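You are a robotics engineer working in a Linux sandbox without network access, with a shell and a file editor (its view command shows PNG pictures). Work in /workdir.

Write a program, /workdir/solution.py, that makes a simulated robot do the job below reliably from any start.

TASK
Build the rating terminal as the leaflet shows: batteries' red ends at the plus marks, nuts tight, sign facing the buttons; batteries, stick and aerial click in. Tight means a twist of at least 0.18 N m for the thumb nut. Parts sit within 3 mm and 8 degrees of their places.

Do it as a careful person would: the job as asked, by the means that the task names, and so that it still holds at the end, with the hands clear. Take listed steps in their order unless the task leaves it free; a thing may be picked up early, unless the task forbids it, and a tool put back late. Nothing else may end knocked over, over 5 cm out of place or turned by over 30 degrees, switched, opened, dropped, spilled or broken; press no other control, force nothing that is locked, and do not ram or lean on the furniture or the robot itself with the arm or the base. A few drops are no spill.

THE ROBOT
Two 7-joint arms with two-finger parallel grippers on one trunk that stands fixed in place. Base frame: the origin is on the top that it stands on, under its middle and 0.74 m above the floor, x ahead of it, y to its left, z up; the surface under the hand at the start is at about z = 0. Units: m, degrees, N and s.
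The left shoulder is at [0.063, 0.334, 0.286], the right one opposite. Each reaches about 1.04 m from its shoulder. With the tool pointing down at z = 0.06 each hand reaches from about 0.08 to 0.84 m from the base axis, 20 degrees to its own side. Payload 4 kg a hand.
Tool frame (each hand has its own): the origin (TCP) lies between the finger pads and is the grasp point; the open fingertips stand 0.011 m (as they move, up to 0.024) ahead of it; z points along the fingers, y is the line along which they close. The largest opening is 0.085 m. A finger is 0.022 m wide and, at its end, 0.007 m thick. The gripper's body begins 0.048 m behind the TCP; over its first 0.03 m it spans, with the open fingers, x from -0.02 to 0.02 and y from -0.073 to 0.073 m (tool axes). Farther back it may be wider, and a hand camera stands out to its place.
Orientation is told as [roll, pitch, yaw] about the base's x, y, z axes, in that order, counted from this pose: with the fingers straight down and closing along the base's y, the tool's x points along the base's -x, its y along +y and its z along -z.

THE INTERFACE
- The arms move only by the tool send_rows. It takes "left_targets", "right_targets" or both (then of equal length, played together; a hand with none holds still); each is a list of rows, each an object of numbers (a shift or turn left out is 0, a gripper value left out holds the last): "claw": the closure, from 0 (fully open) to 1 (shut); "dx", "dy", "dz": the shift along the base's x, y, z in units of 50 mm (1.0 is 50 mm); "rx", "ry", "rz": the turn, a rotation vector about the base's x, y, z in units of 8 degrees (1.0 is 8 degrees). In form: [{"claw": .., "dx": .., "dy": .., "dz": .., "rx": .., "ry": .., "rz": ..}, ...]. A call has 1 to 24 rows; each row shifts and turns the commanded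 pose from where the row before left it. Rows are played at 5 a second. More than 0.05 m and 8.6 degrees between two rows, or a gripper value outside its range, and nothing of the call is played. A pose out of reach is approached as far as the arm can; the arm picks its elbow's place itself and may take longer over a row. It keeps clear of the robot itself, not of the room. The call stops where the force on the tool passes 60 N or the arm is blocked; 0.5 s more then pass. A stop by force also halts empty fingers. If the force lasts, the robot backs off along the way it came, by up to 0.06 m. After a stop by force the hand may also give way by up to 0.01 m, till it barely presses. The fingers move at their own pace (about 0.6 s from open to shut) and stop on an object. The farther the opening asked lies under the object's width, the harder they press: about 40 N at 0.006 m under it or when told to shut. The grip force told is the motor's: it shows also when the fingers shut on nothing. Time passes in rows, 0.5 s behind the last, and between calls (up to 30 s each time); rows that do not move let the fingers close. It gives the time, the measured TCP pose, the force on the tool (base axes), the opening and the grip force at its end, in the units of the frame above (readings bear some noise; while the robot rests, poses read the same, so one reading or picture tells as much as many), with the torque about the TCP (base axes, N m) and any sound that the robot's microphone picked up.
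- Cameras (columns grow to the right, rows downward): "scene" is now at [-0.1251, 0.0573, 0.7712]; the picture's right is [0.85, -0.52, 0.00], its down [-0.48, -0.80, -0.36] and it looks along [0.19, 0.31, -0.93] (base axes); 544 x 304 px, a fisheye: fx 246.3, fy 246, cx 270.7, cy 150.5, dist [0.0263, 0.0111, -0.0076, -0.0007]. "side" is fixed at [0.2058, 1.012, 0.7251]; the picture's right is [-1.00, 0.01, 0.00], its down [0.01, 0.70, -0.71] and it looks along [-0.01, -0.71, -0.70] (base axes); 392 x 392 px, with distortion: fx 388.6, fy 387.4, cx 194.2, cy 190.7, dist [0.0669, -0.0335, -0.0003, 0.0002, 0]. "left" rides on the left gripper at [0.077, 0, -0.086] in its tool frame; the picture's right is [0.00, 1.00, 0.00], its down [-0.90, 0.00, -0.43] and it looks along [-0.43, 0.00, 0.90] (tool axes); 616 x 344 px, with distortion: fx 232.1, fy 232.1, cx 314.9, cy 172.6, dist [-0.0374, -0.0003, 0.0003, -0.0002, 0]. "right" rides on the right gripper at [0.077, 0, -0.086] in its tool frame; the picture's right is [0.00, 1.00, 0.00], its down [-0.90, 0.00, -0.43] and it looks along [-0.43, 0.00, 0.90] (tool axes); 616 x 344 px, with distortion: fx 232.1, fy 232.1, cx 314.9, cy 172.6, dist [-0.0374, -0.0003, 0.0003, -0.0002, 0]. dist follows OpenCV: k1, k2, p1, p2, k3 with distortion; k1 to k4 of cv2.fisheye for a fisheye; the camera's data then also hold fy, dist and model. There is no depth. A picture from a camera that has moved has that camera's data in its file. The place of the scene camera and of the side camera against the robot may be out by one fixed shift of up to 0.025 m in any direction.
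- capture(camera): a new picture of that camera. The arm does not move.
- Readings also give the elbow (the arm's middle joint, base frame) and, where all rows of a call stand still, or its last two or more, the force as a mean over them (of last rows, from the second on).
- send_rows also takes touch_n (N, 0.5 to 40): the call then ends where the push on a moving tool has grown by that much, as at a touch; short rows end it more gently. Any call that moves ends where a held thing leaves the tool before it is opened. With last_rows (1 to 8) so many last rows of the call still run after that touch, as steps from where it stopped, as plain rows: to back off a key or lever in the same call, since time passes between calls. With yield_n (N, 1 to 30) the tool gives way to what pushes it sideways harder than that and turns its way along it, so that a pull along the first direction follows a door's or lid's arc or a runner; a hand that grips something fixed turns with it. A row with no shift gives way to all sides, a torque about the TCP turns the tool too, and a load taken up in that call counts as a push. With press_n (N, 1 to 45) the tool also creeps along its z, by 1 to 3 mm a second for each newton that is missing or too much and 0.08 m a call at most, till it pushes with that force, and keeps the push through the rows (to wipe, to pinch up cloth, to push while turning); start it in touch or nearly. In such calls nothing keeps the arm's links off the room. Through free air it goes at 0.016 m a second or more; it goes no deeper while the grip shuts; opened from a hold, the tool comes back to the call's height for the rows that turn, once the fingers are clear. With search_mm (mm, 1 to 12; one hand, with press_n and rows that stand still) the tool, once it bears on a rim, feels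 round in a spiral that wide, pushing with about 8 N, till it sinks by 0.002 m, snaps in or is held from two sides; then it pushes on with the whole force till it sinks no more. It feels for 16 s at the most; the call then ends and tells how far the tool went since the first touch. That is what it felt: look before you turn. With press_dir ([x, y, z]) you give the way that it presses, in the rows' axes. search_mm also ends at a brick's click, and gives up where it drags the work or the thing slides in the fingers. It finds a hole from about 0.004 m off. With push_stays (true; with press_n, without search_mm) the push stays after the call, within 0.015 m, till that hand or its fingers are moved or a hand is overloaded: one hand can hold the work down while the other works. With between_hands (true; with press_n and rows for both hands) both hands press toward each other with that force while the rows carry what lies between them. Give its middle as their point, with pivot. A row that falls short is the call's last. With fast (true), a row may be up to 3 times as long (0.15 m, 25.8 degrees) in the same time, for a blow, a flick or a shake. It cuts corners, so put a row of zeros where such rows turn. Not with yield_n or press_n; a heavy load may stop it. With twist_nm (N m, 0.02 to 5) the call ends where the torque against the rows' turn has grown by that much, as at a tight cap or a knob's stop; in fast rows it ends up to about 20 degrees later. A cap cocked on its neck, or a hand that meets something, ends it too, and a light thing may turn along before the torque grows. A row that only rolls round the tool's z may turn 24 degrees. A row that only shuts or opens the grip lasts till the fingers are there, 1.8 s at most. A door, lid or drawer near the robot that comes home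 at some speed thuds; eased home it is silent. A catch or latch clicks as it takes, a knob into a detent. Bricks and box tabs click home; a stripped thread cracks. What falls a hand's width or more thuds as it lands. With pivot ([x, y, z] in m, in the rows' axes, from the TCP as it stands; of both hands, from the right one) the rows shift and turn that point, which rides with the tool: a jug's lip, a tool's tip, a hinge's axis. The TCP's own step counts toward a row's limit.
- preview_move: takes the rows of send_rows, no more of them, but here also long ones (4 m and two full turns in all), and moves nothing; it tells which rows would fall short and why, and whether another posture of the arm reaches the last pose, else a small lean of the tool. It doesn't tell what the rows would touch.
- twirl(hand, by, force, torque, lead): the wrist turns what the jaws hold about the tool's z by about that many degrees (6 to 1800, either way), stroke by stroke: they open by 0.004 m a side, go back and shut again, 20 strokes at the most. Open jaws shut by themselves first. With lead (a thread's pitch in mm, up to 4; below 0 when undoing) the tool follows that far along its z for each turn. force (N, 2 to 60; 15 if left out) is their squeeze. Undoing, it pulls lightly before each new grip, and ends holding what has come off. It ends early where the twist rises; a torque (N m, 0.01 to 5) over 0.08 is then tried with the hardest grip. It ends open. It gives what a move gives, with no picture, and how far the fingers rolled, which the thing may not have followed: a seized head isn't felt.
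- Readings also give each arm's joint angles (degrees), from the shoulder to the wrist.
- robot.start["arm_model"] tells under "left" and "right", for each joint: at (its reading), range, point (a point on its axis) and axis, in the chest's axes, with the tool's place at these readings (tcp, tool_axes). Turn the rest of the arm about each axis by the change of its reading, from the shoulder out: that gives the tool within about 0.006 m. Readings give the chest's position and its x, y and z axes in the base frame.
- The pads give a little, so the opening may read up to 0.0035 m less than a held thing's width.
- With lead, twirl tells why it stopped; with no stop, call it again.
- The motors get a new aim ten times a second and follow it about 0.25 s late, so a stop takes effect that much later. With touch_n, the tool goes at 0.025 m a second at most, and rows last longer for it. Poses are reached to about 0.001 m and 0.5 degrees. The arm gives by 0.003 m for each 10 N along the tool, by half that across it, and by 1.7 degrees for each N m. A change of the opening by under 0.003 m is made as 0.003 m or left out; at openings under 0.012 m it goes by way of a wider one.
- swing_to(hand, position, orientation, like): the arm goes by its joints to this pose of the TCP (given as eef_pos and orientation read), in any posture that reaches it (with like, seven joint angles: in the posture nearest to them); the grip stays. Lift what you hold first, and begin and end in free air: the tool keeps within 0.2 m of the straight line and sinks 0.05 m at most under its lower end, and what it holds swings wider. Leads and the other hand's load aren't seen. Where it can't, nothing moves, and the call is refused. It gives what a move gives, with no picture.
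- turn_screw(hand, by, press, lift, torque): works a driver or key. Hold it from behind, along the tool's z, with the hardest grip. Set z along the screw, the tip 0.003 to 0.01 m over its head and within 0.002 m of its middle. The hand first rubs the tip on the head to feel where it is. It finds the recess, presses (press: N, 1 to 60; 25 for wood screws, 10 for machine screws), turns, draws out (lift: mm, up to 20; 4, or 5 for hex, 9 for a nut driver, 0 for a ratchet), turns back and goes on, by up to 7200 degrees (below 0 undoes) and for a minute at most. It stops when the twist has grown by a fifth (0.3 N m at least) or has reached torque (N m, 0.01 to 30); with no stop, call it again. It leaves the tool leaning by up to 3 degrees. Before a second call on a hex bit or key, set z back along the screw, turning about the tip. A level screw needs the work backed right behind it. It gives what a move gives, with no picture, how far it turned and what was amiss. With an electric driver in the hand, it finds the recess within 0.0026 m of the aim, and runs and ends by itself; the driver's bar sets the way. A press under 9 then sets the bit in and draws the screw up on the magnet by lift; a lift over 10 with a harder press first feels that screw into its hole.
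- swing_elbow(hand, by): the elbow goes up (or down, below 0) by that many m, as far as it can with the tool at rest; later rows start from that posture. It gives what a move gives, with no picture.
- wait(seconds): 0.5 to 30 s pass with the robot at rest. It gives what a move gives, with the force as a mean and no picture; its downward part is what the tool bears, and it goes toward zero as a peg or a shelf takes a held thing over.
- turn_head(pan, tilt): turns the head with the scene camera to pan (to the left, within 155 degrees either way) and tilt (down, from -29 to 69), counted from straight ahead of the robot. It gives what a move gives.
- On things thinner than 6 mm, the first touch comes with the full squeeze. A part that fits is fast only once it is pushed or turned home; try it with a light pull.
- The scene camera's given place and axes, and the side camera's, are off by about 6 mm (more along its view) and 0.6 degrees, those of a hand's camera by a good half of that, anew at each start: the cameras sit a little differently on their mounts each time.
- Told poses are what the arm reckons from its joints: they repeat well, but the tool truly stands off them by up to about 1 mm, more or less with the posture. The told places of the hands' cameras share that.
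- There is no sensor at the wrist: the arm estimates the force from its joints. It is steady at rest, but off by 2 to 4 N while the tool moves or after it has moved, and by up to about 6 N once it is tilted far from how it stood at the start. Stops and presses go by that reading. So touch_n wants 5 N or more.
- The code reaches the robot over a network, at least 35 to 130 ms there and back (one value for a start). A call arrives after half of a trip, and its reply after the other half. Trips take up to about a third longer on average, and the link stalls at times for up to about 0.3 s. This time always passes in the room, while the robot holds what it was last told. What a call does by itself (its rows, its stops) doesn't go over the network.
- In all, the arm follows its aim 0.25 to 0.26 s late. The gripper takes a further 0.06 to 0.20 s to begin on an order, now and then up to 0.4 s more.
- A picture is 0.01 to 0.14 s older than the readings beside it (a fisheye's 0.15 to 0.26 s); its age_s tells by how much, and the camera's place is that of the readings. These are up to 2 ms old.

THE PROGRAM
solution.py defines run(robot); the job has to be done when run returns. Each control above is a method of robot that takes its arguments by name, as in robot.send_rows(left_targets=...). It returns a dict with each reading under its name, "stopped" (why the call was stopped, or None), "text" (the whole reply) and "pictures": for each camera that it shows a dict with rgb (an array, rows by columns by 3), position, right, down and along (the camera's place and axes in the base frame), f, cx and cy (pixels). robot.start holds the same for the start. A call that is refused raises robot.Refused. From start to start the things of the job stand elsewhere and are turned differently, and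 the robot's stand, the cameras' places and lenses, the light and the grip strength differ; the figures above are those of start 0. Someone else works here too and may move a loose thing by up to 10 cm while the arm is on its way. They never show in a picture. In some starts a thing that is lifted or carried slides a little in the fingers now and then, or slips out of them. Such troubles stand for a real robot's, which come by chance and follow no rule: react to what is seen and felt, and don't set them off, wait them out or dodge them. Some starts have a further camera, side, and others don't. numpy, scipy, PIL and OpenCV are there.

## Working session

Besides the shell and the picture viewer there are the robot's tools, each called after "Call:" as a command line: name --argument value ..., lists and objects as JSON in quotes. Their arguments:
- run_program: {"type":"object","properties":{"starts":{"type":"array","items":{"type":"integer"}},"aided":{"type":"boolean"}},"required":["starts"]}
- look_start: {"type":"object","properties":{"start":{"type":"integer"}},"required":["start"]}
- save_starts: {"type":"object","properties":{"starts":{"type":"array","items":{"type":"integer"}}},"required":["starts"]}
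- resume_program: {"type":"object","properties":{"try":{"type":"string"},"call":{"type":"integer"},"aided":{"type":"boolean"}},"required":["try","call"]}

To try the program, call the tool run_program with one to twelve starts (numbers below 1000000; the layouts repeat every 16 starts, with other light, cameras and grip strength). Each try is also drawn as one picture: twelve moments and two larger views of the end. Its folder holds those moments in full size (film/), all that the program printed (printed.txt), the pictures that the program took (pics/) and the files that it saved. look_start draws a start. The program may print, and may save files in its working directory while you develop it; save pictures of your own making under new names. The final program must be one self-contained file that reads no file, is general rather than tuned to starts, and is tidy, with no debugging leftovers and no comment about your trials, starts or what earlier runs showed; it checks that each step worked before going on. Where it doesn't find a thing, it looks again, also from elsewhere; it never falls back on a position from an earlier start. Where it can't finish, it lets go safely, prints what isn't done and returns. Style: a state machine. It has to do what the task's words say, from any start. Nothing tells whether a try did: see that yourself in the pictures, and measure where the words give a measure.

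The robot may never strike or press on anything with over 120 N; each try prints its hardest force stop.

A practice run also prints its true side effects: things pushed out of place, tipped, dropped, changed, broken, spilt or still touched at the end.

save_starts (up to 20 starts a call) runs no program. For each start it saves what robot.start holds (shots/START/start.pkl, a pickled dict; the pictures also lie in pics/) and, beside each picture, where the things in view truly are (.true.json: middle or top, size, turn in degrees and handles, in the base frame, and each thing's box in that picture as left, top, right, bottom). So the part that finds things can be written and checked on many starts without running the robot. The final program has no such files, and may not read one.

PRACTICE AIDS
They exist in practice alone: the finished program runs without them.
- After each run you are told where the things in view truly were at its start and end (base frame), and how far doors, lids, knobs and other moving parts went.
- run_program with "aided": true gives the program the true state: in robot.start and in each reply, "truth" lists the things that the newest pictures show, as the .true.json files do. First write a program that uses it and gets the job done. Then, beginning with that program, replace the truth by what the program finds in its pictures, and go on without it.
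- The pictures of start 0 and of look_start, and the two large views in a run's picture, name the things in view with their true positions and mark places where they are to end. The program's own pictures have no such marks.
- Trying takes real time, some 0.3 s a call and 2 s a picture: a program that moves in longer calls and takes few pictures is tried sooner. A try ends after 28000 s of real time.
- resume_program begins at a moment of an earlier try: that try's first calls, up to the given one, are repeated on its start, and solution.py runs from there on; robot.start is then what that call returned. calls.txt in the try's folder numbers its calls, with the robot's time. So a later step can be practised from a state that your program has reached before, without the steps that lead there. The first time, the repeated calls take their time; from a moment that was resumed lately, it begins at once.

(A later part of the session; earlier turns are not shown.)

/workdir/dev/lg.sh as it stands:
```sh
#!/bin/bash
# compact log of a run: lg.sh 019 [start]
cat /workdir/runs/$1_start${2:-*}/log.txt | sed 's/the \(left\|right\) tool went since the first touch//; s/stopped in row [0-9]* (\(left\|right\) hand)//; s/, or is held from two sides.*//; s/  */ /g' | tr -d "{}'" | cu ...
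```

```bash
cd /workdir; W=230 dev/lg.sh 031 17 | grep -A42 "approach aerial" | head -50; cat /tmp/fb.txt
```

```text
[547 t=1073.8] approach aerial 
 #548 swing l [ 21. 9. 24. 135. -7. 38. -78.] [ 3. -0. 3. -0. -1. 0. 1.] [-0.3 -0.1 0.1]
 #549 swing l [ 10. 9. 11. 135. -3. 37. -82.] [ 3. -0. 4. -0. -1. 0. 1.] [-0.3 -0. -0.1]
 #550 swing l [ -5. 10. -6. 134. 1. 37. -87.] [ 2. -0. 2. -0. -1. 0. 1.] [-0.2 -0.1 -0.1]
 #551 swing l [-16. 10. -19. 134. 5. 37. -92.] [ 2. -0. 2. -0. -1. 0. 1.] [-0.3 -0. 0. ]
 fit#560 guide q=0.89 d [-0.8 -1.3 -0.2] [ 0.1 0.1 -0.3]
[560 t=1089.6] pick [ 371.77 -114.87 51.33] tip0 | aerial [ 1.2 -0.1 0.7] t0 
 move right seat cost 0.0 tilt 0,0 open 25,25 [ 0.58 54.93 2.08]
 #566 1096.3 r 1  z 49.5 F [-0.3, 0.3, 1.6] w 0.0129 44.0
 fit#567 held q=0.65 d [-0.2 0. 0.1] [ 0. 0.2 -0. ]
 fit#567 held q=0.73 d [-1.8 0. -0.2] [-0.1 6.1 0. ]
 fit#570 held q=0.65 d [-0.4 0. 0.5] [-0. 0.1 -0. ]
 fit#570 held q=0.67 d [-1.5 0. 0.8] [-0.1 2.4 -0. ]
 fit#573 held q=0.67 d [-0.5 -0. 0. ] [-0. 1.1 0. ]
 fit#573 guide q=0.95 d [-0.6 -0.9 -0.1] [-0.1 0. 0.2]
 fit#575 held q=0.72 d [-0.6 -0. -0.9] [-0.1 3.2 0. ]
 fit#575 guide q=0.96 d [ 0.1 0.1 -0. ] [-0.1 0. -0. ]
 fit#577 held q=0.73 d [-0.2 0. -0.1] [-0. 1.3 0. ]
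 fit#577 guide q=0.97 d [-0.1 0.2 -0. ] [-0.1 -0.1 0. ]
[578 t=1109.4] insert short 9.5
 #579 1112.1 r 10 touch_n: 6 z 76.9 F [0.5, 0.4, 1.0] w 0.0129 43.9 : TOUCH
 #580 1113.7 r 5 press_n: 25 z 76.0 F [-3.3, -8.4, 25.0] w 0.0129 43.6
 #581 1115.3 r 5 press_n: 36 z 74.5 F [-4.0, -11.2, 34.9] w 0.0129 43.9
 #582 1116.8 r 5 press_n: 45 z 71.2 F [-6.5, -14.1, 45.3] w 0.0129 43.8
[590 t=1123.2] release short -3.3
[593 t=1126.6] approach aerial 
 fit#600 guide q=0.92 d [0.1 1.3 0.1] [-0. 0.2 0. ]
[600 t=1131.6] push_home 
 #601 1133.7 r 1  z 127.0 F [0.7, -0.2, 0.2] w 0.0091 44.2
 #602 swing r [69. 44. 6. 75. -4. 60. 6.] [-1. 0. -2. -1. 2. 0. -1.] [-0.2 -0.2 -0.6]
 #603 swing r [ 75. 45. 18. 75. -14. 61. 12.] [-0. 0. -0. -1. 0. 1. -0.] [-0.2 -0. -0.6]
 #606 1145.0 r 22 touch_n: 6 z 139.2 F [-0.2, -0.6, 1.2] w 0.0091 44.2
 !! SETBACK the aerial does not click in
[607 t=1146.4] recover 
[607 t=1146.4] approach aerial 
 #613 swing r [ 72. 54. 15. 46. -13. 81. -76.] [-0. 0. -0. -1. 0. 1. -0.] [-0.1 0.1 -0.2]
 #614 swing r [ 68. 54. 2. 45. -2. 81. -81.] [ 0. 0. 1. -1. -1. 0. 0.] [ 0.1 -0.3 0.1]
 fit#617 guide q=0.54 d [ 1.7 -3. -0. ] [-0. 0. -9.1]
 fit#617 guide q=0.42 d [0.1 0.4 0. ] [-0. -0. 0.3]
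 fit#617 guide q=0.79 d [-0.9 3.9 -0. ] [-0. 0. 8.6]
 !! SETBACK no grasp takes the aerial further
[617 t=1159.5] recover 
[618 t=1164.3] seek aerial 
 !! SETBACK the aerial was not found
[624 t=1169.3] recover 
[624 t=1169.3] seek aerial 
 #638 swing r [ 25. -7. 9. 116. 6. 60. -23.] [ 3. -0. 2. -0. 0. 0. -1.] [0.3 0.2 0.7]
 #639 swing r [ 12. -7. -2. 115. 4. 60. -21.] [-0. 0. -0. -0. -0. -0. 0.] [0.3 0.2 0.7]
 #649 swing l [-36. -7. 9. 116. -11. 67. 72.] [-3. -0. -2. -0. -0. 0. 0.] [-0.3 -0. 0.1]
 #650 swing l [-18. -8. 24. 116. -8. 67. 69.] [-3. 0. -3. -0. -0. 0. 0.] [-0.3 -0. 0.1]
```

```bash
cd /workdir; cat dev/hb.py; for d in runs/030_start* runs/031_start*; do echo $d; grep -A32 "approach aerial" $d/log.txt | grep -E "held|press_n|touch_n" | sed 's/  */ /g; s/fit#//; s/held//' | cut -c1-90 | head -12 | awk '/q=/{printf "%s | ", $0; next} {print ""; print}' | sed 's/d \[[^]]*\]//g' | cut -c1-200 | grep -v '^$' | head -3; done; cat /tmp/fb.txt
```

```text
# held fits from the nominal hold on the captures that follow a pick: hb.py pattern run-glob...
import sys,re; A=sys.argv[:]
exec(open('/workdir/dev/st.py').read())
ims=[]
for g in A[2:]:
  for d in sorted(glob.glob('runs/'+g)):
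    run=os.path.basename(d); L=open(d+'/log.txt').read().split('\n')
    for i,l in enumerate(L):
        m=re.match(r'\[(\d+) t=.*\] pick ',l)
        if not m: continue
        job=load(run,int(m[1]),'pick'); t=job.part
        if not re.search(A[1],t.name): continue
        caps=[]
        for k in L[i+1:]:
            if re.match(r'\[\d+ t=.*\] (insert|recover|approach|release)',k): break
            c=re.search(r'fit#(\d+) held',k); w=re.search(r' w ([\d.]+) ',k)
            if w: width=float(w[1])
            if c: caps.append(int(c[1]))
        out=[]
        for n in caps:
            v=pic(run,n,job,width); H=inverse(job.move.hold.tool); pinch=v.tool@shift(0,0,fingertip(width)-6*MM)
            T,q=_refit([v],t.shape,v.tool@H,job.bodies(t),ASKEW,pinch); e=to_twist(inverse(pinch)@T@inverse(v.tool@H)@pinch)
            out.append(f'{q:.2f}[{e[0]*1e3:.1f} {e[2]*1e3:.1f} {np.degrees(e[4]):.0f}]')
            if n==caps[-1]: ims.append(overlay(v,[(t.shape,T)],job.bodies(t),s=3,size=100))
        print(run[2:].replace('_start','/'),m[1],t.name[:6],*out,flush=True)
ims+=[ims[0]*0]*(-len(ims)%6); cv2.imwrite('/tmp/a.png',np.vstack([np.hstack(ims[k:k+6]) for k in range(0,min(len(ims),18),6)]))
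runs/030_start1
runs/030_start2
runs/030_start3
 549  q=0.93  [0.1 0. 0. ] |  552  q=0.95  [ 0. -0.1 0. ] |  556  q=0.95  [-0. 0.1 0. ] |  558  q=0.94  [-0. 0.1 0. ] | 
 #560 1066.3 r 10 {'touch_n': 6} z 75.7 F [-0.4, 1.5, 1.8] w 0.0128 32.3 stopped in row 10
 #561 1068.0 r 5 {'press_n': 25} z 75.4 F [-2.7, -7.2, 24.2] w 0.0128 32.9
runs/030_start4
runs/030_start5
runs/030_start6
runs/030_start7
 749  q=0.69  [-0.8 0.1 0. ] |  752  q=0.87  [ 0. -1.7 0.1] |  755  q=0.86  [ 0.1 -0.4 0. ] |  758  q=0.89  [ 0. 0.3 -0. ] |  760  q=0.89  [ 0. 0.1 -0. ] |  762  q=0.89  [0. 0. 0.] |  764  q=0.90  [-0
runs/030_start8
runs/031_start10
runs/031_start11
 589  q=0.72  [-0.1 0.5 -0. ] |  592  q=0.71  [ 0. 0.4 -0. ] |  595  q=0.69  [ 0.1 0.6 -0. ] |  597  q=0.68  [-0. 0.5 -0. ] | 
 #599 1103.2 r 10 {'touch_n': 6} z 76.3 F [-0.3, 0.8, 0.3] w 0.0129 39.2 stopped in row 10
 #600 1104.8 r 5 {'press_n': 25} z 74.9 F [-3.7, -8.1, 25.0] w 0.0129 38.7 heard: snap
runs/031_start14
 563  q=0.66  [-0.4 2.3 -0. ] |  566  q=0.62  [ 0. 3.1 -0. ] |  566  q=0.61  [ 0. 5.7 -0. ] | 
 #570 1170.5 l swing_to {'hand': 'left', 'position': [0.23963106768211545, 0.6595904244090
runs/031_start17
 567  q=0.65  [ 0. 0.2 -0. ] |  567  q=0.73  [-0.1 6.1 0. ] |  570  q=0.65  [-0. 0.1 -0. ] |  570  q=0.67  [-0.1 2.4 -0. ] |  573  q=0.67  [-0. 1.1 0. ] |  575  q=0.72  [-0.1 3.2 0. ] |  577  q=0.73  
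 #579 1112.1 r 10 {'touch_n': 6} z 76.9 F [0.5, 0.4, 1.0] w 0.0129 43.9 stopped in row 10 
 #580 1113.7 r 5 {'press_n': 25} z 76.0 F [-3.3, -8.4, 25.0] w 0.0129 43.6
runs/031_start18
 551  q=0.77  [0.3 0.2 0. ] |  554  q=0.87  [-0. 0.5 0. ] |  557  q=0.88  [-0. 0.1 -0. ] |  559  q=0.80  [-0.1 1.3 0. ] | 
 #561 1105.6 r 10 {'touch_n': 6} z 77.0 F [0.1, 0.3, -0.3] w 0.0129 48.0 stopped in row 10
 #562 1107.3 r 5 {'press_n': 25} z 74.5 F [-4.3, -9.9, 23.2] w 0.0129 47.7 heard: snap
runs/031_start29
 #695 1280.2 r 7 {'touch_n': 9} z 49.6 F [0.9, -0.2, -0.7] w 0.024 0.0 hardest press of ba
 697  q=0.61  [-0.3 0.2 0. ] |  697  q=0.77  [-0.3 0.9 0. ] |  700  q=0.75  [-0.1 -0.1 -0. ] |  703  q=0.83  [ 0.1 -0.7 0. ] |  705  q=0.84  [-0. -0.7 -0. ] | 
 #707 1293.0 r 10 {'touch_n': 6} z 82.0 F [1.3, 0.5, 1.0] w 0.0128 40.7 hardest press of b
runs/031_start38
 662  q=0.65  [-0.1 0.2 0. ] |  665  q=0.77  [-0.1 -0.4 -0. ] |  670  q=0.87  [ 0. -0.3 -0. ] |  672  q=0.87  [-0. 0. -0.] | 
 #674 1305.5 r 10 {'touch_n': 6} z 75.2 F [-0.4, 1.0, -1.7] w 0.0129 31.5 stopped in row 1
 #675 1307.0 r 5 {'press_n': 25} z 73.7 F [-2.1, -9.3, 25.4] w 0.0129 31.6 heard: snap
runs/031_start9
```

```bash
cd /workdir; cat src/20_vision.py
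```

```text
# --------------------------------------------------------------------------- pictures

HUES = {"red": (0, 15, 0.5), "orange": (27, 12, 0.66), "yellow": (53, 13, 0.64), "green": (124, 39, 0.2),
        "teal": (182, 19, 0.4), "blue": (223, 17, 0.38), "purple": (280, 28, 0.35)}  # hue, spread, least saturation


def ramp(x, middle, spread):
    return np.clip(0.5 + (x - middle) / (2 * spread), 0, 1)


def evened(rgb):
    """The picture with the colour cast and the exposure that make the table's wood look as usual."""
    hue, saturation, value = np.moveaxis(cv2.cvtColor(rgb[::4, ::4].copy(), cv2.COLOR_RGB2HSV), -1, 0)
    wood = rgb[::4, ::4][(hue > 20) & (hue < 55) & (saturation > 0.22) & (saturation < 0.6) & (value > 70)]
    if len(wood) < 400:
        return rgb
    gains = (WOOD / np.median(wood, 0)).astype(np.float32)
    return rgb * gains.mean() * (gains / gains.mean()) ** 0.7


def tones(rgb):
    """For each tone, how much of it each pixel has (0 to 1)."""
    hue, saturation, value = np.moveaxis(cv2.cvtColor(rgb, cv2.COLOR_RGB2HSV), -1, 0)
    chroma = saturation * value
    despite_sheen = saturation + np.maximum(chroma - 95, 0) / 250
    shares = {name: ramp(-np.abs(wrap(hue - middle)), -spread, 3) * ramp(despite_sheen, least, 0.07) * ramp(chroma, 75 * least + 6, 8)
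              for name, (middle, spread, least) in HUES.items()}
    shares["wood"] = ramp(-np.abs(hue - 38), -24, 4) * ramp(saturation, 0.2, 0.07)
    plain = ramp(-chroma, -42, 10)
    around = cv2.morphologyEx(value, cv2.MORPH_CLOSE, np.ones((61, 61), np.uint8))
    shares["black"] = plain * ramp(-value / np.clip(around, 80, 150), -0.6, 0.15)
    shares["white"] = ramp(-saturation, -0.22, 0.07) * ramp(value, 172, 22)
    shares["grey"] = (1 - shares["wood"]) * (1 - shares["white"]) * (1 - shares["green"])
    shares["any"] = 1 - shares["wood"]
    return shares


class View:
    """A hand camera's picture, with the tool's pose and the grip's opening at that moment."""

    def __init__(self, picture, mount, width, offset=(0, 0, 0)):
        self.rgb = picture["rgb"].astype(np.float32)
        self.f = np.array([picture["f"], picture.get("fy", picture["f"])])
        self.centre = np.array([picture["cx"], picture["cy"]])
        self.dist = np.r_[picture.get("dist", []), np.zeros(5)][:5]
        told = np.column_stack([picture["right"], picture["down"], picture["along"]])
        self.told = frame(Rotation.from_matrix(told).as_matrix(), picture["position"]) @ inverse(NOMINAL_MOUNT)
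        self.mount, self.width, self.offset = mount, width, offset
        self.fingers, self.in_the_way = finger_shape(width), []

    def tones(self):
        return tones(evened(cv2.GaussianBlur(self.rgb, (0, 0), 0.7)))

    @property
    def tool(self):
        return moved(self.told, self.offset)

    @property
    def hiding(self):
        return [(self.fingers, self.tool)] + self.in_the_way

    @property
    def camera(self):
        return self.tool @ self.mount

    @property
    def eye(self):
        return self.camera[:3, 3]

    def warp(self, xy):
        k1, k2, p1, p2, k3 = self.dist
        x, y = xy[..., 0], xy[..., 1]
        rr = np.minimum(x * x + y * y, 4.0)
        gain = 1 + rr * (k1 + rr * (k2 + rr * k3))
        return np.stack([x * gain + 2 * p1 * x * y + p2 * (rr + 2 * x * x),
                         y * gain + p1 * (rr + 2 * y * y) + 2 * p2 * x * y], -1)

    def project(self, points):
        q = carry(inverse(self.camera), points)
        pixels = self.warp(q[..., :2] / np.maximum(q[..., 2:], 1e-4)) * self.f + self.centre
        return np.where(q[..., 2:] > 0.01, pixels, -1e3)

    def rays(self, pixels):
        target = (np.asarray(pixels, float) - self.centre) / self.f
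        xy = target.copy()
        for _ in range(7):
            xy += target - self.warp(xy)
        return unit(np.concatenate([xy, np.ones_like(xy[..., :1])], -1)) @ self.camera[:3, :3].T

    def on_plane(self, pixels, z):
        rays = self.rays(pixels)
        return self.eye + rays * ((z - self.eye[2]) / np.minimum(rays[..., 2:], -1e-3))

    def inside(self, pixels, margin):
        return np.all((pixels > margin) & (pixels < np.array(self.rgb.shape[1::-1]) - 1 - margin), -1)

    def sample(self, pixels):
        pixels = np.asarray(pixels, np.float32)
        return cv2.remap(self.rgb, pixels[..., 0], pixels[..., 1], cv2.INTER_CUBIC, borderMode=cv2.BORDER_REPLICATE)


def unshaded(colours, paints):
    """Rows of colours with most of the light and shade of each row's paint taken out."""
    return colours - 0.8 * (colours * paints[:, None]).sum(2, keepdims=True) * paints[:, None]


class Edges:
    """The edges of a body that a view should show, and where the picture has them."""

    BESIDE = np.array([-2.2, -0.6, 0.6, 2.2])

    def __init__(self, view, shape, T, others):
        self.view, self.shape = view, shape
        eye = carry(inverse(T), view.eye)
        spacing = 2.0 ** np.round(np.log2(length(eye - shape.middle) * shape.reach ** 0.33 * 0.032))
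        points, tangents = shape.outline(eye, spacing)
        world = carry(T, points)
        pixels = view.project(world)
        along = view.project(world + 1e-4 * tangents @ T[:3, :3].T) - pixels
        sight = lengths(world - view.eye)
        keep = np.flatnonzero(view.inside(pixels, 4) & (lengths(along) * sight > 0.25e-4 * view.f[0]))
        bodies = [(shape, T)] + others
        keep = keep[cast(bodies, view.eye, unit(world[keep] - view.eye))[0] > sight[keep] - 0.4 * MM]
        normals = unit(along[keep]) @ np.array([[0, 1.0], [-1, 0]])
        beside = pixels[keep, None] + self.BESIDE[:, None] * normals[:, None]
        _, colours, owners = cast(bodies, view.eye, view.rays(beside.reshape(-1, 2)))
        colours, owners = colours.reshape(-1, 4, 3), owners.reshape(-1, 4)
        own = (owners == 0) & (shape.reach < 0.06)
        crease = own.all(1) & (lengths(unit(colours[:, 1]) - unit(colours[:, 2])) < 1e-3)
        vivid = np.ptp(colours, axis=2) * own * ~crease[:, None]
        paints = unit(colours[np.arange(len(keep)), vivid.argmax(1)]) * (vivid.max(1, keepdims=True) > 50)
        colours = unshaded(colours, paints)
        colours[crease] *= 250 / lengths(colours[crease]).max(1)[:, None, None]
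        step = colours[:, 2] - colours[:, 1]
        clutter = lengths(colours[:, 0] - colours[:, 1]) + lengths(colours[:, 3] - colours[:, 2])
        unsure = np.isin(owners, unseen(bodies)).any(1)
        good = (lengths(step) > 25) & (clutter < 0.4 * lengths(step)) & ~unsure
        self.index = keep[good]
        self.points, self.normals, self.step, self.paints = points[self.index], normals[good], step[good], paints[good]
        self.crease, self.weights = crease[good, None], np.minimum(lengths(self.step), 120) / 120
        self.found, self.strength = np.zeros((len(self.points), 2)), np.zeros(len(self.points))

    def seek(self, T, span):
        """Looks up to span pixels to either side of each edge for the matching step in colour."""
        if not len(self.points):
            return
        offsets = np.arange(-span - 2.5, span + 2.6, 0.5)
        pixels = self.view.project(carry(T, self.points))
        line = pixels[:, None] + offsets[:, None] * self.normals[:, None]
        along = 0.8 * self.normals[:, None, ::-1] * (1, -1)
        profile = unshaded((self.view.sample(line - along) + self.view.sample(line + along)) / 2, self.paints)
        slope = gaussian_filter1d(profile, 1.3, axis=1, order=1)[:, 3:-3] * 2
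        offsets, size = offsets[3:-3], lengths(slope)
        agree = self.agreement(slope)
        peak = np.zeros(size.shape, bool)
        peak[:, 1:-1] = (size[:, 1:-1] >= size[:, :-2]) & (size[:, 1:-1] > size[:, 2:])
        score = np.sqrt(np.where(self.crease, np.minimum(size, 12), size)) * agree * peak * np.exp(-0.5 * (offsets / (0.9 * span)) ** 2)
        rows, best = np.arange(len(size)), np.clip(score.argmax(1), 1, size.shape[1] - 2)
        a, b, c = (size[rows, best + k] for k in (-1, 0, 1))
        offset = offsets[best] + 0.25 * np.clip((a - c) / np.minimum(a - 2 * b + c, -1e-6), -1, 1)
        self.found = pixels + offset[:, None] * self.normals
        self.strength = np.clip((b - 2.0) / 10.0, 0, 1) * agree[rows, best] * (score[rows, best] > 0)

    def support(self, T, shifts):
        """For each shift of the body: the weight of the edges that lie on a sharp and matching step in colour."""
        if not len(self.points):
            return np.zeros(len(shifts))
        pixels = self.view.project(carry(T, self.points)[:, None] + shifts)
        before, step, after = np.diff([unshaded(self.view.sample(pixels + offset * self.normals[:, None]), self.paints)
                                       for offset in (-4.8, -1.6, 1.6, 4.8)], axis=0)
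        size = lengths(step)
        sharpness = np.clip((size - np.maximum(lengths(before), lengths(after))) / (0.5 * size + 8), 0, 1)
        return self.weights @ (sharpness * self.agreement(step))

    def agreement(self, steps):
        """For rows of steps in colour: how well they agree with the one expected at each edge."""
        return np.where(self.crease, 1.0, np.clip(0.35 + np.einsum("nkc,nc->nk", steps, unit(self.step)) / (lengths(steps) + 1e-6), 0, 1))

    def misses(self, T):
        return ((self.view.project(carry(T, self.points)) - self.found) * self.normals).sum(1)

    def slopes(self, T, about):
        """How the misses change as the body is twisted in the frame `about`."""
        world = carry(T, self.points)
        base = self.view.project(world)
        pull = np.stack([((self.view.project(world + 1e-6 * axis) - base) * self.normals).sum(1) / 1e-6
                         for axis in about[:3, :3].T], 1)
        return np.hstack([pull, np.cross(carry(inverse(about), world), pull)])

    def equations(self, T, slopes, span, tool_slack):
        """Normal equations [H | g] of the misses, allowing for the told tool pose and the body's seeming size to be a little off."""
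        misses = self.misses(T)
        weights = self.strength * np.maximum(1 - (misses / (0.6 * span + 0.3)) ** 2, 0) ** 2
        of_tool = self.slopes(T, self.view.tool)
        sight = (carry(T, self.shape.middle) - self.view.eye) @ self.view.tool[:3, :3]
        J = np.column_stack([of_tool * tool_slack, of_tool[:, :3] @ sight * MM / self.shape.reach, slopes, misses])
        G = J.T @ (J * weights[:, None])
        return (G[7:, 7:] - G[7:, :7] @ np.linalg.solve(G[:7, :7] + np.eye(7), G[:7, 7:]))[:-1]

    def tally(self, T):
        """The weight of the edges that were found in their place, and that of all."""
        near = np.clip(1.6 - np.abs(self.misses(T)), 0, 1) * np.minimum(3 * self.strength, 1)
        return np.array([self.weights @ near, self.weights.sum()])


def slack(mm, degrees):
    """Standard deviations of a twist: mm along and degrees about x, y and z."""
    return np.r_[np.broadcast_to(mm, 3) * MM, np.radians(np.broadcast_to(degrees, 3))]


TOOL_SLACK, NO_SLACK = slack(0.25, 0.035), slack(1e-3, 1e-4)


def fit(views, shape, T, others, leeway, spans, about=None, expected=None):
    """Refines a body's pose by its edges; gives the pose and the share of its edges that match.

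    leeway is how far it may be from the expected pose, in the frame `about` (the base's axes
    at its middle by default); spans are the search widths in pixels, pass by pass.
    """
    expected = T if expected is None else expected
    about = frame(None, carry(expected, shape.middle)) if about is None else about
    tool_slack = TOOL_SLACK if len(views) > 1 else NO_SLACK
    for number, span in enumerate(spans):
        if number % 3 == 0:
            matches = [Edges(view, shape, T, others + view.hiding) for view in views]
        system = np.zeros((6, 7))
        for edges in matches:
            edges.seek(T, span)
            system += edges.equations(T, edges.slopes(T, about), span, tool_slack)
        strayed = to_twist(inverse(about) @ T @ inverse(expected) @ about)
        step = -np.linalg.solve(system[:, :6] + np.diag(leeway ** -2.0), system[:, 6] + strayed / leeway ** 2)
        T = about @ from_twist(step) @ inverse(about) @ T
    found, wanted = sum(edges.tally(T) for edges in matches)
    return T, found / (wanted + 3)


def refit(views, shape, T, others, leeway, about=None):
    """Like fit, but where that matches badly it also starts from around the expected pose."""
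    about = frame(None, carry(T, shape.middle)) if about is None else about
    spans = (6, 5, 4, 3, 3, 2, 2, 1.5)
    pose, quality = fit(views, shape, T, others, leeway, spans, about)
    wide = np.diag(leeway)[leeway * np.r_[1, 1, 1, [shape.reach] * 3] > 0.9 * MM]
    for size, twist in itertools.product((1, -1, 2, -2, 3.5, -3.5), wide):
        if quality < 0.65:
            start = about @ from_twist(size * twist) @ inverse(about) @ T
            other, better = fit(views, shape, start, others, leeway, spans, about, T)
            if better > max(quality + 0.12, 0.5):
                pose, quality = other, better
    return pose, quality


def fit_mount(views, shape, expected, others, mount):
    """Refines the camera's place on the hand by the edges of a body and of the fingers.

    Gives that place, the body's pose and the share of the edges that match.
    """
    prior = np.eye(12)
    prior[6:9, 9:] = np.cross(np.eye(3), mount[:3, 3]).T
    prior /= np.r_[slack((20, 20, 1.5), (0.1, 0.1, 20)), slack(4, 0.5)][:, None]
    T, about = expected, frame(None, expected[:3, 3])
    for span in (14, 12, 10, 9, 8, 7, 6, 5, 4, 4, 3, 3, 2, 2, 1.5, 1.5):
        system, tally = np.zeros((12, 13)), 0
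        for view in views:
            view.mount = mount
            edges = Edges(view, shape, T, others + view.hiding)
            edges.seek(T, span)
            system += edges.equations(T, np.hstack([edges.slopes(T, about), -edges.slopes(T, view.tool)]), span, TOOL_SLACK)
            fingers = Edges(view, finger_shape(view.width, matched=True), view.tool, [(shape, T)] + others)
            fingers.seek(view.tool, span)
            system[6:, 6:] += fingers.equations(view.tool, -fingers.slopes(view.tool, view.tool), span, slack(0.2, 0.3))
            tally += np.array([edges.tally(T), fingers.tally(view.tool)])
        strayed = np.r_[to_twist(inverse(about) @ T @ inverse(expected) @ about),
                        mount[:3, 3] - NOMINAL_MOUNT[:3, 3], to_twist(mount @ inverse(NOMINAL_MOUNT))[3:]]
        step = -np.linalg.solve(system[:, :12] + prior.T @ prior, system[:, 12] + prior.T @ (np.diag(prior) * strayed))
        T, mount = about @ from_twist(step[:6]) @ inverse(about) @ T, from_twist(step[6:]) @ mount
    return mount, T, (tally[:, 0] / (tally[:, 1] + 3)) @ (0.7, 0.3)


def calibrate(views, shape, T, others):
    """Like fit_mount, from places along the camera's view and, as long as that matches badly, from places beside it."""
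    def better(start):
        return max(best, fit_mount(views, shape, T, others, start), key=lambda found: found[2])

    best = fit_mount(views, shape, T, others, NOMINAL_MOUNT)
    for axis, side in itertools.product((7 * EZ, 5 * EY, 5 * EX), SIDES):
        if axis[2] or best[2] < 0.75:
            best = better(NOMINAL_MOUNT @ shift(*side * axis * MM))
    return better(best[0])
```

```bash
cd /workdir; export OMP_NUM_THREADS=1; timeout 500 python dev/hb.py aerial '031_start*' 030_start3 030_start7; cat /tmp/fb.txt
```

```text
1/11 582 aerial 0.69[-0.5 -0.3 1] 0.69[-0.5 -0.2 1] 0.68[-0.5 -0.4 2] 0.69[-0.6 -0.6 3]
1/14 554 aerial 0.67[0.1 0.6 5] 0.66[-0.1 0.5 5] 0.66[-0.1 0.5 5]
1/17 560 aerial 0.66[-0.4 0.6 0] 0.66[-0.4 0.6 0] 0.64[-0.5 0.6 0] 0.64[-0.5 0.6 0] 0.64[-0.6 0.2 1] 0.69[-0.4 0.6 0] 0.65[-0.6 -0.1 2]
1/18 544 aerial 0.83[0.0 0.2 2] 0.87[0.1 0.8 0] 0.87[-0.1 0.1 2] 0.79[-0.1 -0.0 2]
1/29 690 aerial 0.67[-0.2 0.1 1] 0.67[-0.2 0.1 1] 0.73[-0.2 0.1 1] 0.80[-0.1 0.0 0] 0.82[-0.0 0.0 -0]
1/38 655 aerial 0.71[-0.1 0.3 0] 0.69[-0.5 -0.3 0] 0.71[-0.6 -0.5 1] 0.71[-0.7 -0.9 2]
0/3 542 aerial 0.82[0.1 -0.1 0] 0.87[-0.2 -0.6 0] 0.86[-0.1 -0.4 -0] 0.86[-0.1 -0.3 -1]
0/7 742 aerial 0.68[0.0 0.0 -0] 0.73[0.6 0.9 1]
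```

View /tmp/a.png

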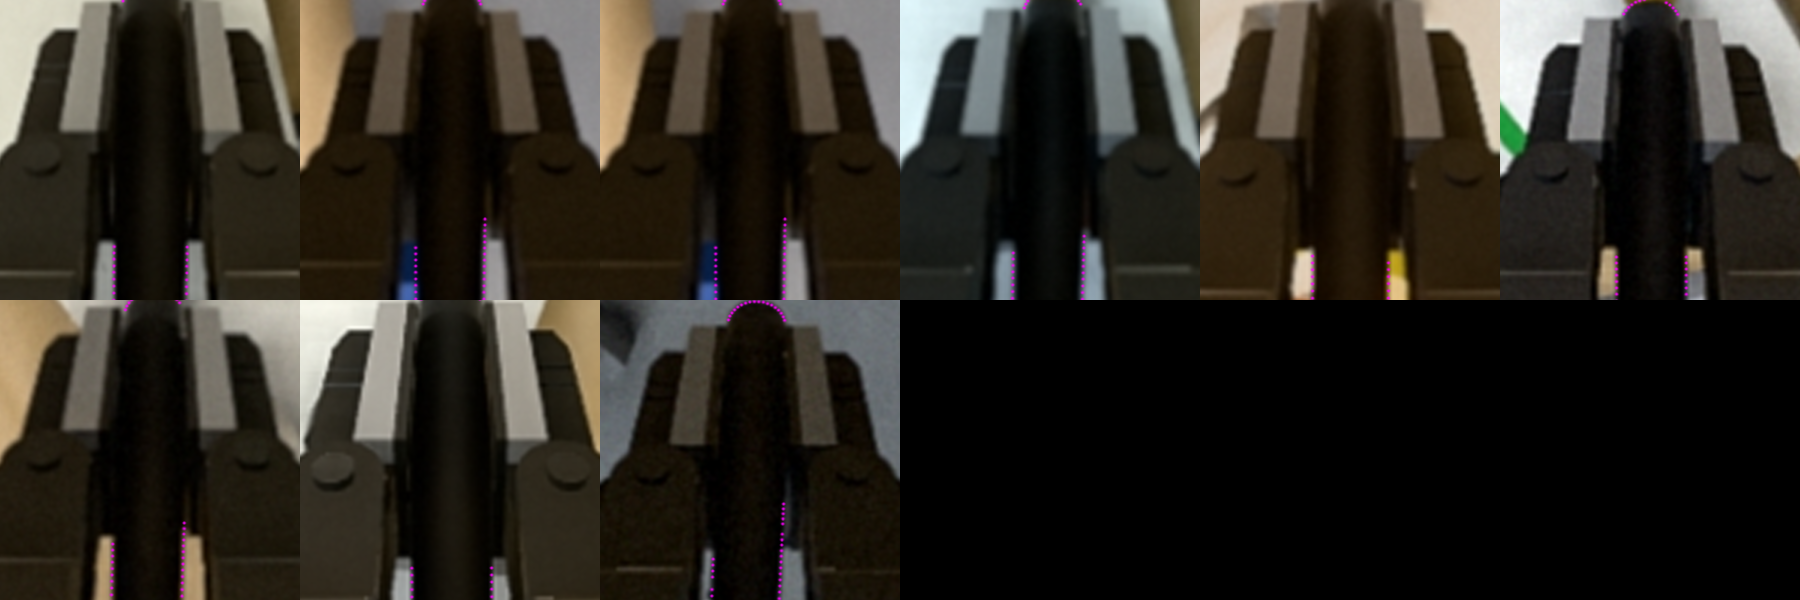

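```bash
cd /workdir; grep "#570" runs/031_start14/log.txt | cut -c200-; W=260 dev/lg.sh 031 10 | grep -A22 "approach battery" | tail -n +1 | grep -B12 -A8 -m1 noway; cat /tmp/fb.txt; grep -h -c "left the tool\|slipped\|leaves" runs/03[01]_start*/log.txt | tr '\n' ' '; sed -n '/^def clearance/,/^$/p' src/10_geometry.py
```

```text
0.0, 70.0, 0.0]} z 294.8 F [2.6, 4.1, 1.1] w 0.0 34.0 heard: thud stopped (left hand): the held thing left the tool; the commanded pose is now the measured one
 #212 339.5 r 5 press_n: 25 z 38.1 F [-1.3, -7.6, 24.3] w 0.0141 39.4 heard: snap
[215 t=342.0] release short -1.1
[217 t=344.2] approach battery 
 #222 swing l [-31. 10. 38. 93. -6. 79. 9.] [-2. -0. -2. -0. -0. 0. -0.] [ 0.2 0.2 -0.1]
 #223 swing l [-20. 11. 51. 93. -9. 80. 12.] [-2. -0. -3. -0. 0. 0. -1.] [ 0.2 0.1 -0.2]
 fit#229 guide q=0.80 d [-0.1 -1.7 -0.3] [ 0.1 -0. -9.4]
[229 t=362.3] pick [ 69.8 -47.24 6.41] tip90 | battery [0.2 2.2 0.6] t0 
 move left seat cost 8.2 tilt 30,33 open 26,26 [ 0.27 33.49 -28.41]
 #235 369.4 l 1  z 28.8 F [0.4, 3.1, 0.0] w 0.0141 40.3
 fit#236 held q=0.48 d [-0. 0. 0.] [-0.1 -0.4 -0.4]
 fit#236 held q=0.71 d [-1.8 0.1 -0.9] [ 0.3 21.4 0.7]
 fit#239 held q=0.72 d [0.1 0. 0. ] [0.2 0. 0.7]
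 noway left 0 ways [ 0.07 -0.05 0.08] 81 -> [ 0.43 -0.11 0.05] 32 [ 0.54 75.31 -5.6 0.59 70.89 -43.24] [ 78. 51. -25. 86. 20. 78. -9.]
 !! SETBACK the left arm has no way there
[239 t=372.7] recover 
 #240 377.8 r wait seconds: 1 z 331.0 F [2.0, -0.5, 0.0] w 0.0256 0.0
 #243 swing l [ 0. 10. 0. 100. 0. 70. 0.] [-34. -0. 34. -8. -5. 9. 8.] [0.2 0.2 0.5]
 fit#244 held q=0.76 d [-0.6 0.2 -1.2] [-0.1 -0.9 -0. ]
 !! SETBACK no grasp takes the battery further
[244 t=387.1] recover 
 #245 389.1 r wait seconds: 1 z 331.0 F [2.1, -0.3, -0.1] w 0.0256 0.0
2 2 0 2 2 0 4 0 0 2 1 0 0 0 0 1 def clearance(poses, balls, bodies, enough):
    """How far balls (x, y, z, radius), taken to each of the poses, stay off the table and the bodies."""
    points = np.concatenate([carry(T, balls[:, :3]) for T in poses])
    radii = np.tile(balls[:, 3], len(poses))
    least = min(enough, (points[:, 2] - radii).min())
    lo, hi = (points - radii[:, None]).min(0), (points + radii[:, None]).max(0)
    for shape, T in bodies:
        centre = carry(T, shape.middle)
        if length(centre - np.clip(centre, lo, hi)) > shape.reach + least:
            continue
        local = carry(inverse(T), points)
        near = np.flatnonzero(lengths(local - np.clip(local, shape.lo, shape.hi)) - radii < max(least, 1e-9))
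        if len(near):
            least = min(least, (shape.gap(local[near]) - radii[near]).min())
    return float(least)
```

```bash
cd /workdir; cat src/25_finding.py
```

```text
# --------------------------------------------------------------------------- finding things

CELL = 0.004
GRID = np.stack(np.meshgrid(np.arange(-0.06, 0.7, CELL), np.arange(-0.8, 1.12, CELL), [0.0], indexing="ij"), -1)[:, :, 0]


def lookup(image, pixels, outside):
    pixels = np.asarray(pixels, np.float32)
    return cv2.remap(image, pixels[..., 0], pixels[..., 1], cv2.INTER_LINEAR, borderValue=outside)


class Evidence:
    """What some views show beyond the bodies that are known already."""

    def __init__(self, views, known):
        self.views, self.known = views, known
        self.depths, self.expected, self.maps = [], [], {}
        for view in views:
            rows, columns = view.rgb.shape[:2]
            pixels = np.stack(np.meshgrid(np.arange(0.5, columns, 2), np.arange(0.5, rows, 2)), -1)
            bodies = known + view.hiding
            depth, colour, owner = cast(bodies, view.eye, view.rays(pixels.reshape(-1, 2)))
            depth[np.isin(owner, unseen(bodies))] = 0
            depth = cv2.erode(depth.reshape(pixels.shape[:2]).astype(np.float32), np.ones((2, 2), np.uint8))
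            self.depths.append(cv2.resize(depth, (columns, rows), interpolation=cv2.INTER_NEAREST))
            self.expected.append(tones(colour.reshape(*pixels.shape[:2], 3).astype(np.float32)))

    def map(self, tone):
        """For each view: 1 where it has the tone unexpectedly, -1 where it lacks it, 0 where that tells nothing."""
        if tone not in self.maps:
            self.maps[tone] = []
            for view, expected in zip(self.views, self.expected):
                usual = cv2.resize(cv2.dilate(expected[tone], np.ones((3, 3), np.uint8)), view.rgb.shape[1::-1])
                printed = 0.7 * view.tones["white"] if tone in HUES else 0
                self.maps[tone].append(np.minimum(2 * view.tones[tone] - 1 + printed, 1 - usual).astype(np.float32))
        return self.maps[tone]

    def ballots(self, points, tone):
        """For each view: whether it sees the points, and its vote (-1 to 1) for the tone there."""
        for view, depth, image in zip(self.views, self.depths, self.map(tone)):
            pixels = view.project(points)
            seen = lookup(depth, pixels, 0) > 0.985 * lengths(points - view.eye) - 2 * MM
            yield seen, lookup(image, pixels, 0) * seen

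    def votes(self, points, tone):
        """The sum of the views' votes for this tone at each point, and how many see the point."""
        seen, votes = zip(np.zeros((2, *points.shape[:-1])), *self.ballots(points, tone))
        return np.sum(votes, 0), np.sum(seen, 0)

    def plan(self, tone, z, where):
        """The votes for a tone over the table's grid at height z, within a mask."""
        rows, columns = (slice(hits.min(), hits.max() + 1) for hits in np.nonzero(where))
        total, count = self.votes(GRID[rows, columns] + z * EZ, tone)
        plan = np.zeros(where.shape, np.float32)
        plan[rows, columns] = total / (count + 0.5)
        return plan * where

    def backing(self, shape, poses):
        """For each pose of a small shape: how well (-1 to 1) the views show its paints, and by how many pixels."""
        total, whole = np.zeros((2, len(poses)))
        for tone, points, areas, shows in shape.tinted:
            world = points @ poses[:, :3, :3].transpose(0, 2, 1) + poses[:, None, :3, 3]
            for view, (seen, votes) in zip(self.views, self.ballots(world, tone)):
                eyes = np.einsum("nij,ni->nj", poses[:, :3, :3], view.eye - poses[:, :3, 3])
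                facing = np.maximum(eyes @ areas.T - (points * areas).sum(1), 0) * shows[(eyes @ BEARINGS.T).argmax(1)]
                pixels = facing * view.f[0] ** 2 / lengths(view.eye - world) ** 3
                total, whole = total + (pixels * votes).sum(1), whole + (pixels * seen).sum(1)
        return total / (whole + 20), total

    def cover(self, shape, T):
        """Like backing, for one pose but pixel by pixel."""
        total = whole = 0
        for index, view in enumerate(self.views):
            corners = view.project(carry(T, shape.corners))
            (u0, v0), (u1, v1) = np.clip([corners.min(0), corners.max(0) + 1], 0, view.rgb.shape[1::-1]).astype(int)
            u, v = (axis.ravel() for axis in np.meshgrid(np.arange(u0, u1), np.arange(v0, v1)))
            depth, colour, owner = cast([(shape, T)], view.eye, view.rays(np.c_[u, v]))
            seen = (owner == 0) & (self.depths[index][v, u] > 0.985 * depth - 2 * MM)
            for tone, *_ in shape.tinted:
                painted = seen & (lengths(unit(colour) - unit(PAINTS[tone])) < 1e-3)
                total, whole = total + self.map(tone)[index][v, u] @ painted, whole + painted.sum()
        return total / (whole + 20), total

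    def around(self, point, count=3):
        """The same, from the nearest views that have the point in plain sight."""
        sights = sorted((length(point - view.eye), index) for index, view in enumerate(self.views)
                        if lookup(self.depths[index], view.project(point[None, None]), 0) > 0 and view.inside(view.project(point), 12))
        part = copy.copy(self)
        part.views, part.depths, part.expected = ([items[index] for _, index in sights[:count]]
                                                  for items in (self.views, self.depths, self.expected))
        part.maps = {}
        return part


def table_ends(evidence):
    """How far along y the table's wood is seen to go, to the right and to the left."""
    total, count = evidence.votes(GRID[15:165:3], "any")
    bare = (total < 0).sum(0) > 0.15 * (count > 0).sum(0) + 1
    y = GRID[0, :, 1]
    return y[~bare & (y < -0.3)].max(initial=y[0]), y[~bare & (y > 0.65)].min(initial=y[-1])


def rectangles(plan, size, count):
    """The likeliest level poses (x, y, yaw up to a half turn) of a rectangle of votes that has others around it."""
    reach = int(np.hypot(*size) / 2 / CELL) + 6
    offsets = np.stack(np.meshgrid(*[np.arange(-reach, reach + 1) * CELL] * 2, [0.0], indexing="ij"), -1)[:, :, 0]
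    yaws, scores = np.arange(0, 180, 3.0), []
    for yaw in yaws:
        beyond = (np.abs(carry(turn(EZ, -yaw), offsets)[..., :2]) - np.divide(size, 2)).max(-1)
        inside, rim = ramp(-beyond, 0, CELL / 2), np.clip(-beyond / CELL, -1, 1) * (np.abs(beyond) < 4 * CELL)
        scores.append(cv2.filter2D(plan, -1, inside / inside.sum() / 2 + rim / np.abs(rim).sum(), borderType=cv2.BORDER_CONSTANT))
    scores = np.array(scores)
    for _ in range(count):
        k, i, j = np.unravel_index(scores.argmax(), scores.shape)
        if scores[k, i, j] > 0.35:
            yield level(*GRID[i, j], yaws[k])
        scores[np.abs(wrap(2 * (yaws - yaws[k]))) < 30, max(i - 5, 0):i + 6, max(j - 5, 0):j + 6] = 0


def find_leaflet(evidence, where):
    """The pose of the leaflet's stand, by the straight foot of its sheet."""
    plan = evidence.plan("any", 0, where & (GRID[..., 0] > 0.36))
    plan = np.clip(2.5 * plan + 1.1, -1, 1) * (np.abs(plan) > 0.01)
    for spot in rectangles(plan, (0.43, 0.044), 1):
        return spot if spot[0, 1] > 0 else spot @ turn(EZ, 180)
    return None


def levels(bodies, spot):
    """The heights that something could rest on around a spot."""
    eye = np.r_[spot[:2], 1.0]
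    points = np.concatenate([[spot], ring(spot, 0.012, 0.012)[0], ring(spot, 0.024, 0.024)[0]])
    rays = unit(points - eye)
    heights = np.round(1 + cast(bodies, eye, rays)[0] * rays[:, 2], 3)
    values, counts = np.unique(heights[heights < 0.06], return_counts=True)
    return values[np.argsort(-counts)[:2]] if len(values) else [0.0]


def resting(shape, attitude, spot, z):
    """The pose with this attitude that has the shape's brightest part over spot and its lowest point at z."""
    origin = np.r_[spot[:2], 0] - carry(attitude, shape.tinted[-1][1].mean(0))
    return moved(attitude, np.r_[origin[:2], z - carry(attitude, shape.corners)[:, 2].min()])


class Flat:
    """How a large flat thing is found: by its tone, at one of the heights, within a leeway.

    A thing whose pattern repeats along its length with some pitch is also tried one step to either side.
    Small things that usually stand on it, given as contents with their poses, speak for a pose that has them in view.
    """

    def __init__(self, shape, tone, heights, leeway, pitch=0, contents=()):
        self.shape, self.tone, self.heights, self.leeway, self.contents = shape, tone, heights, leeway, contents
        self.steps = sorted({-pitch, 0, pitch})

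    def refine(self, evidence, pose):
        views = evidence.around(carry(pose, self.shape.middle)).views or evidence.views[-2:]
        pose, quality = max((fit(views, self.shape, pose @ shift(step, 0, 0), evidence.known, self.leeway, (8, 6, 5, 4, 3, 3, 2, 2, 1.5))
                             for step in self.steps), key=lambda found: found[1])
        return pose, quality + sum(0.1 * max(evidence.backing(shape, [pose] @ home)[0][0], 0) for shape, home in self.contents)

    def near(self, evidence, pose):
        """Its pose if it is about where it was, else None."""
        pose, quality = self.refine(evidence, pose)
        return pose if quality > 0.55 else None

    def find(self, evidence, where):
        """Its pose if it lies within the mask, else None."""
        best, pose = 0.4, None
        for spot in rectangles(evidence.plan(self.tone, self.heights[0] + 0.01, where), (self.shape.hi - self.shape.lo)[:2], 3):
            for z, flip in itertools.product(self.heights, (0, 180)):
                T, quality = self.refine(evidence, spot @ level(0, 0, z, flip))
                if quality > best:
                    best, pose = quality, T
            if best > 0.55:
                break
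        return pose


Finding = collections.namedtuple("Finding", "score merit usual pose")


class Small:
    """How a small painted thing is found.

    rests are the ways it can lie: (axis, degrees about it, how usual that is, mm that it sinks into a hole).
    """

    def __init__(self, shape, rests):
        self.shape = shape
        self.ways = [(turn(EZ, yaw) @ turn(axis, degrees), usual, sum(sunk) * MM) for axis, degrees, usual, *sunk in rests
                     for yaw in ([0] if shape.round.all() and degrees % 180 == 0 else range(0, 360, 15))]

    def traced(self, evidence, pose):
        """The pose shifted to where the views have its edges, and how well they match there."""
        shifts = np.array([(x, y, 0) for x in range(-6, 7) for y in range(-6, 7) if x * x + y * y < 40]) * 1.1 * MM
        matches = [Edges(view, self.shape, pose, evidence.known + view.hiding) for view in evidence.views]
        support = sum(edges.support(pose, shifts) for edges in matches) / (sum(edges.weights.sum() for edges in matches) + 10)
        return moved(pose, shifts[support.argmax()]), support.max()

    def guesses(self, evidence, spot):
        """The ways of lying near a spot that the views back best, first by paint and then by edges, and how usual they are."""
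        ways = [(resting(self.shape, attitude, spot, z - sunk), usual) for z in levels(evidence.known, spot)
                for attitude, usual, sunk in self.ways if z >= sunk]
        poses, usual = (np.array(column) for column in zip(*ways))
        for step, share in ((6 * MM, 0.3), (4 * MM, 0.45), (2 * MM, 0.6)):
            tried = np.array([shift(x * step, y * step, 0) for x in (-1, 0, 1) for y in (-1, 0, 1)])[None] @ poses[:, None]
            scores = evidence.backing(self.shape, tried.reshape(-1, 4, 4))[1].reshape(len(poses), -1)
            if scores.max() <= 0:
                return []
            keep = scores.max(1) > share * scores.max()
            poses, usual = tried[keep, scores.argmax(1)[keep]], usual[keep]
        poses, supports = zip(*(self.traced(evidence, pose) for pose in poses))
        return [(poses[k], usual[k]) for k in np.argsort(-usual * supports)[:10]]

    def confirm(self, evidence, guesses):
        """The best of the guesses after refining them by their edges, and its merit (0 to 1)."""
        def judged(usual, T, quality):
            share, pixels = evidence.cover(self.shape, T)
            return Finding(usual * pixels * (0.5 + quality), (quality + share) / 2, usual, T)

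        views, known = evidence.views, evidence.known
        found = [judged(usual, *fit(views, self.shape, T, known, slack((4, 4, 0.8), (1.5, 1.5, 8)), (4, 3, 3, 2, 2, 1.5)))
                 for T, usual in guesses if views and evidence.backing(self.shape, T[None])[0][0] > -0.2]
        for _, _, usual, T in sorted(found, key=lambda finding: -finding.score)[:2]:
            found.append(judged(usual, *refit(views, self.shape, T, known, slack((2, 2, 0.5), (1, 1, 8)))))
            found.append(judged(0.88 * usual, *fit(views, self.shape, T, known, slack(4, 12), (5, 4, 4, 3, 3, 3, 2, 2, 1.5))))
        best = max(found, key=lambda finding: finding.score, default=Finding(0, 0, 0, None))
        return best.pose, best.merit

    def at(self, evidence, spot, *more):
        evidence = evidence.around(spot)
        return self.confirm(evidence, self.guesses(evidence, spot) + list(more))

    def near(self, evidence, pose):
        """Its pose if it is about where it was, else None."""
        pose, merit = self.at(evidence, carry(pose, self.shape.tinted[-1][1].mean(0)), (pose, 0.93))
        return pose if merit > 0.45 else None

    def find(self, evidence, where):
        """Its pose if it lies within the mask, else None."""
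        tone, points = self.shape.tinted[-1][:2]
        size = max(2, int(np.ptp(points, axis=0).mean() * 0.7 / CELL))
        heights = (0.007, 0.02, 0.033, 0.046)
        plans = np.array([cv2.blur(evidence.plan(tone, z, where) - ~where, (size, size)) for z in heights])
        pose, best = None, 0.35
        for _ in range(6):
            k, i, j = np.unravel_index(plans.argmax(), plans.shape)
            if plans[k, i, j] <= 0 or best > 0.6:
                break
            plans[:, max(i - 4, 0):i + 5, max(j - 4, 0):j + 5] = -1
            T, merit = self.at(evidence, GRID[i, j] + heights[k] * EZ)
            if merit > best:
                pose, best = T, merit
        return pose


class Printed(Small):
    """How the sign is found: of the four poses that have the same outline, the one that has its stars where they show."""

    STARS = np.array([(x, -2.1, z) for x in range(-26, 27, 2) for z in (62, 64, 66)]) * MM

    def stars(self, evidence, T):
        """How well (-1 to 1) the views show yellow on blue at the place of the stars; 0 if none shows that place."""
        points, votes = carry(T, self.STARS), []
        for view, (seen, _) in zip(evidence.views, evidence.ballots(points[None], "blue")):
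            if seen.mean() > 0.6 and unit(points.mean(0) - view.eye) @ T[:3, 1] > 0.2:
                red, _, blue = view.sample(view.project(points[None]))[seen].T
                votes.append(np.clip(5 * np.percentile((red - blue) / (blue + 10), 80) + 1.2, -1, 1))
        return sum(votes) / (len(votes) + 0.1)

    def righted(self, evidence, pose):
        middle = frame(None, self.shape.middle)
        poses = [pose] + [pose @ middle @ turn(axis, 180) @ inverse(middle) for axis in (EZ, EY, EX)]
        return poses[np.argmax([self.stars(evidence, T) - 0.1 * rank - 2 * (T[2, 2] < -0.5) for rank, T in enumerate(poses)])]

    def confirm(self, evidence, guesses):
        pose, merit = super().confirm(evidence, guesses)
        return pose if pose is None else self.righted(evidence, pose), merit
```

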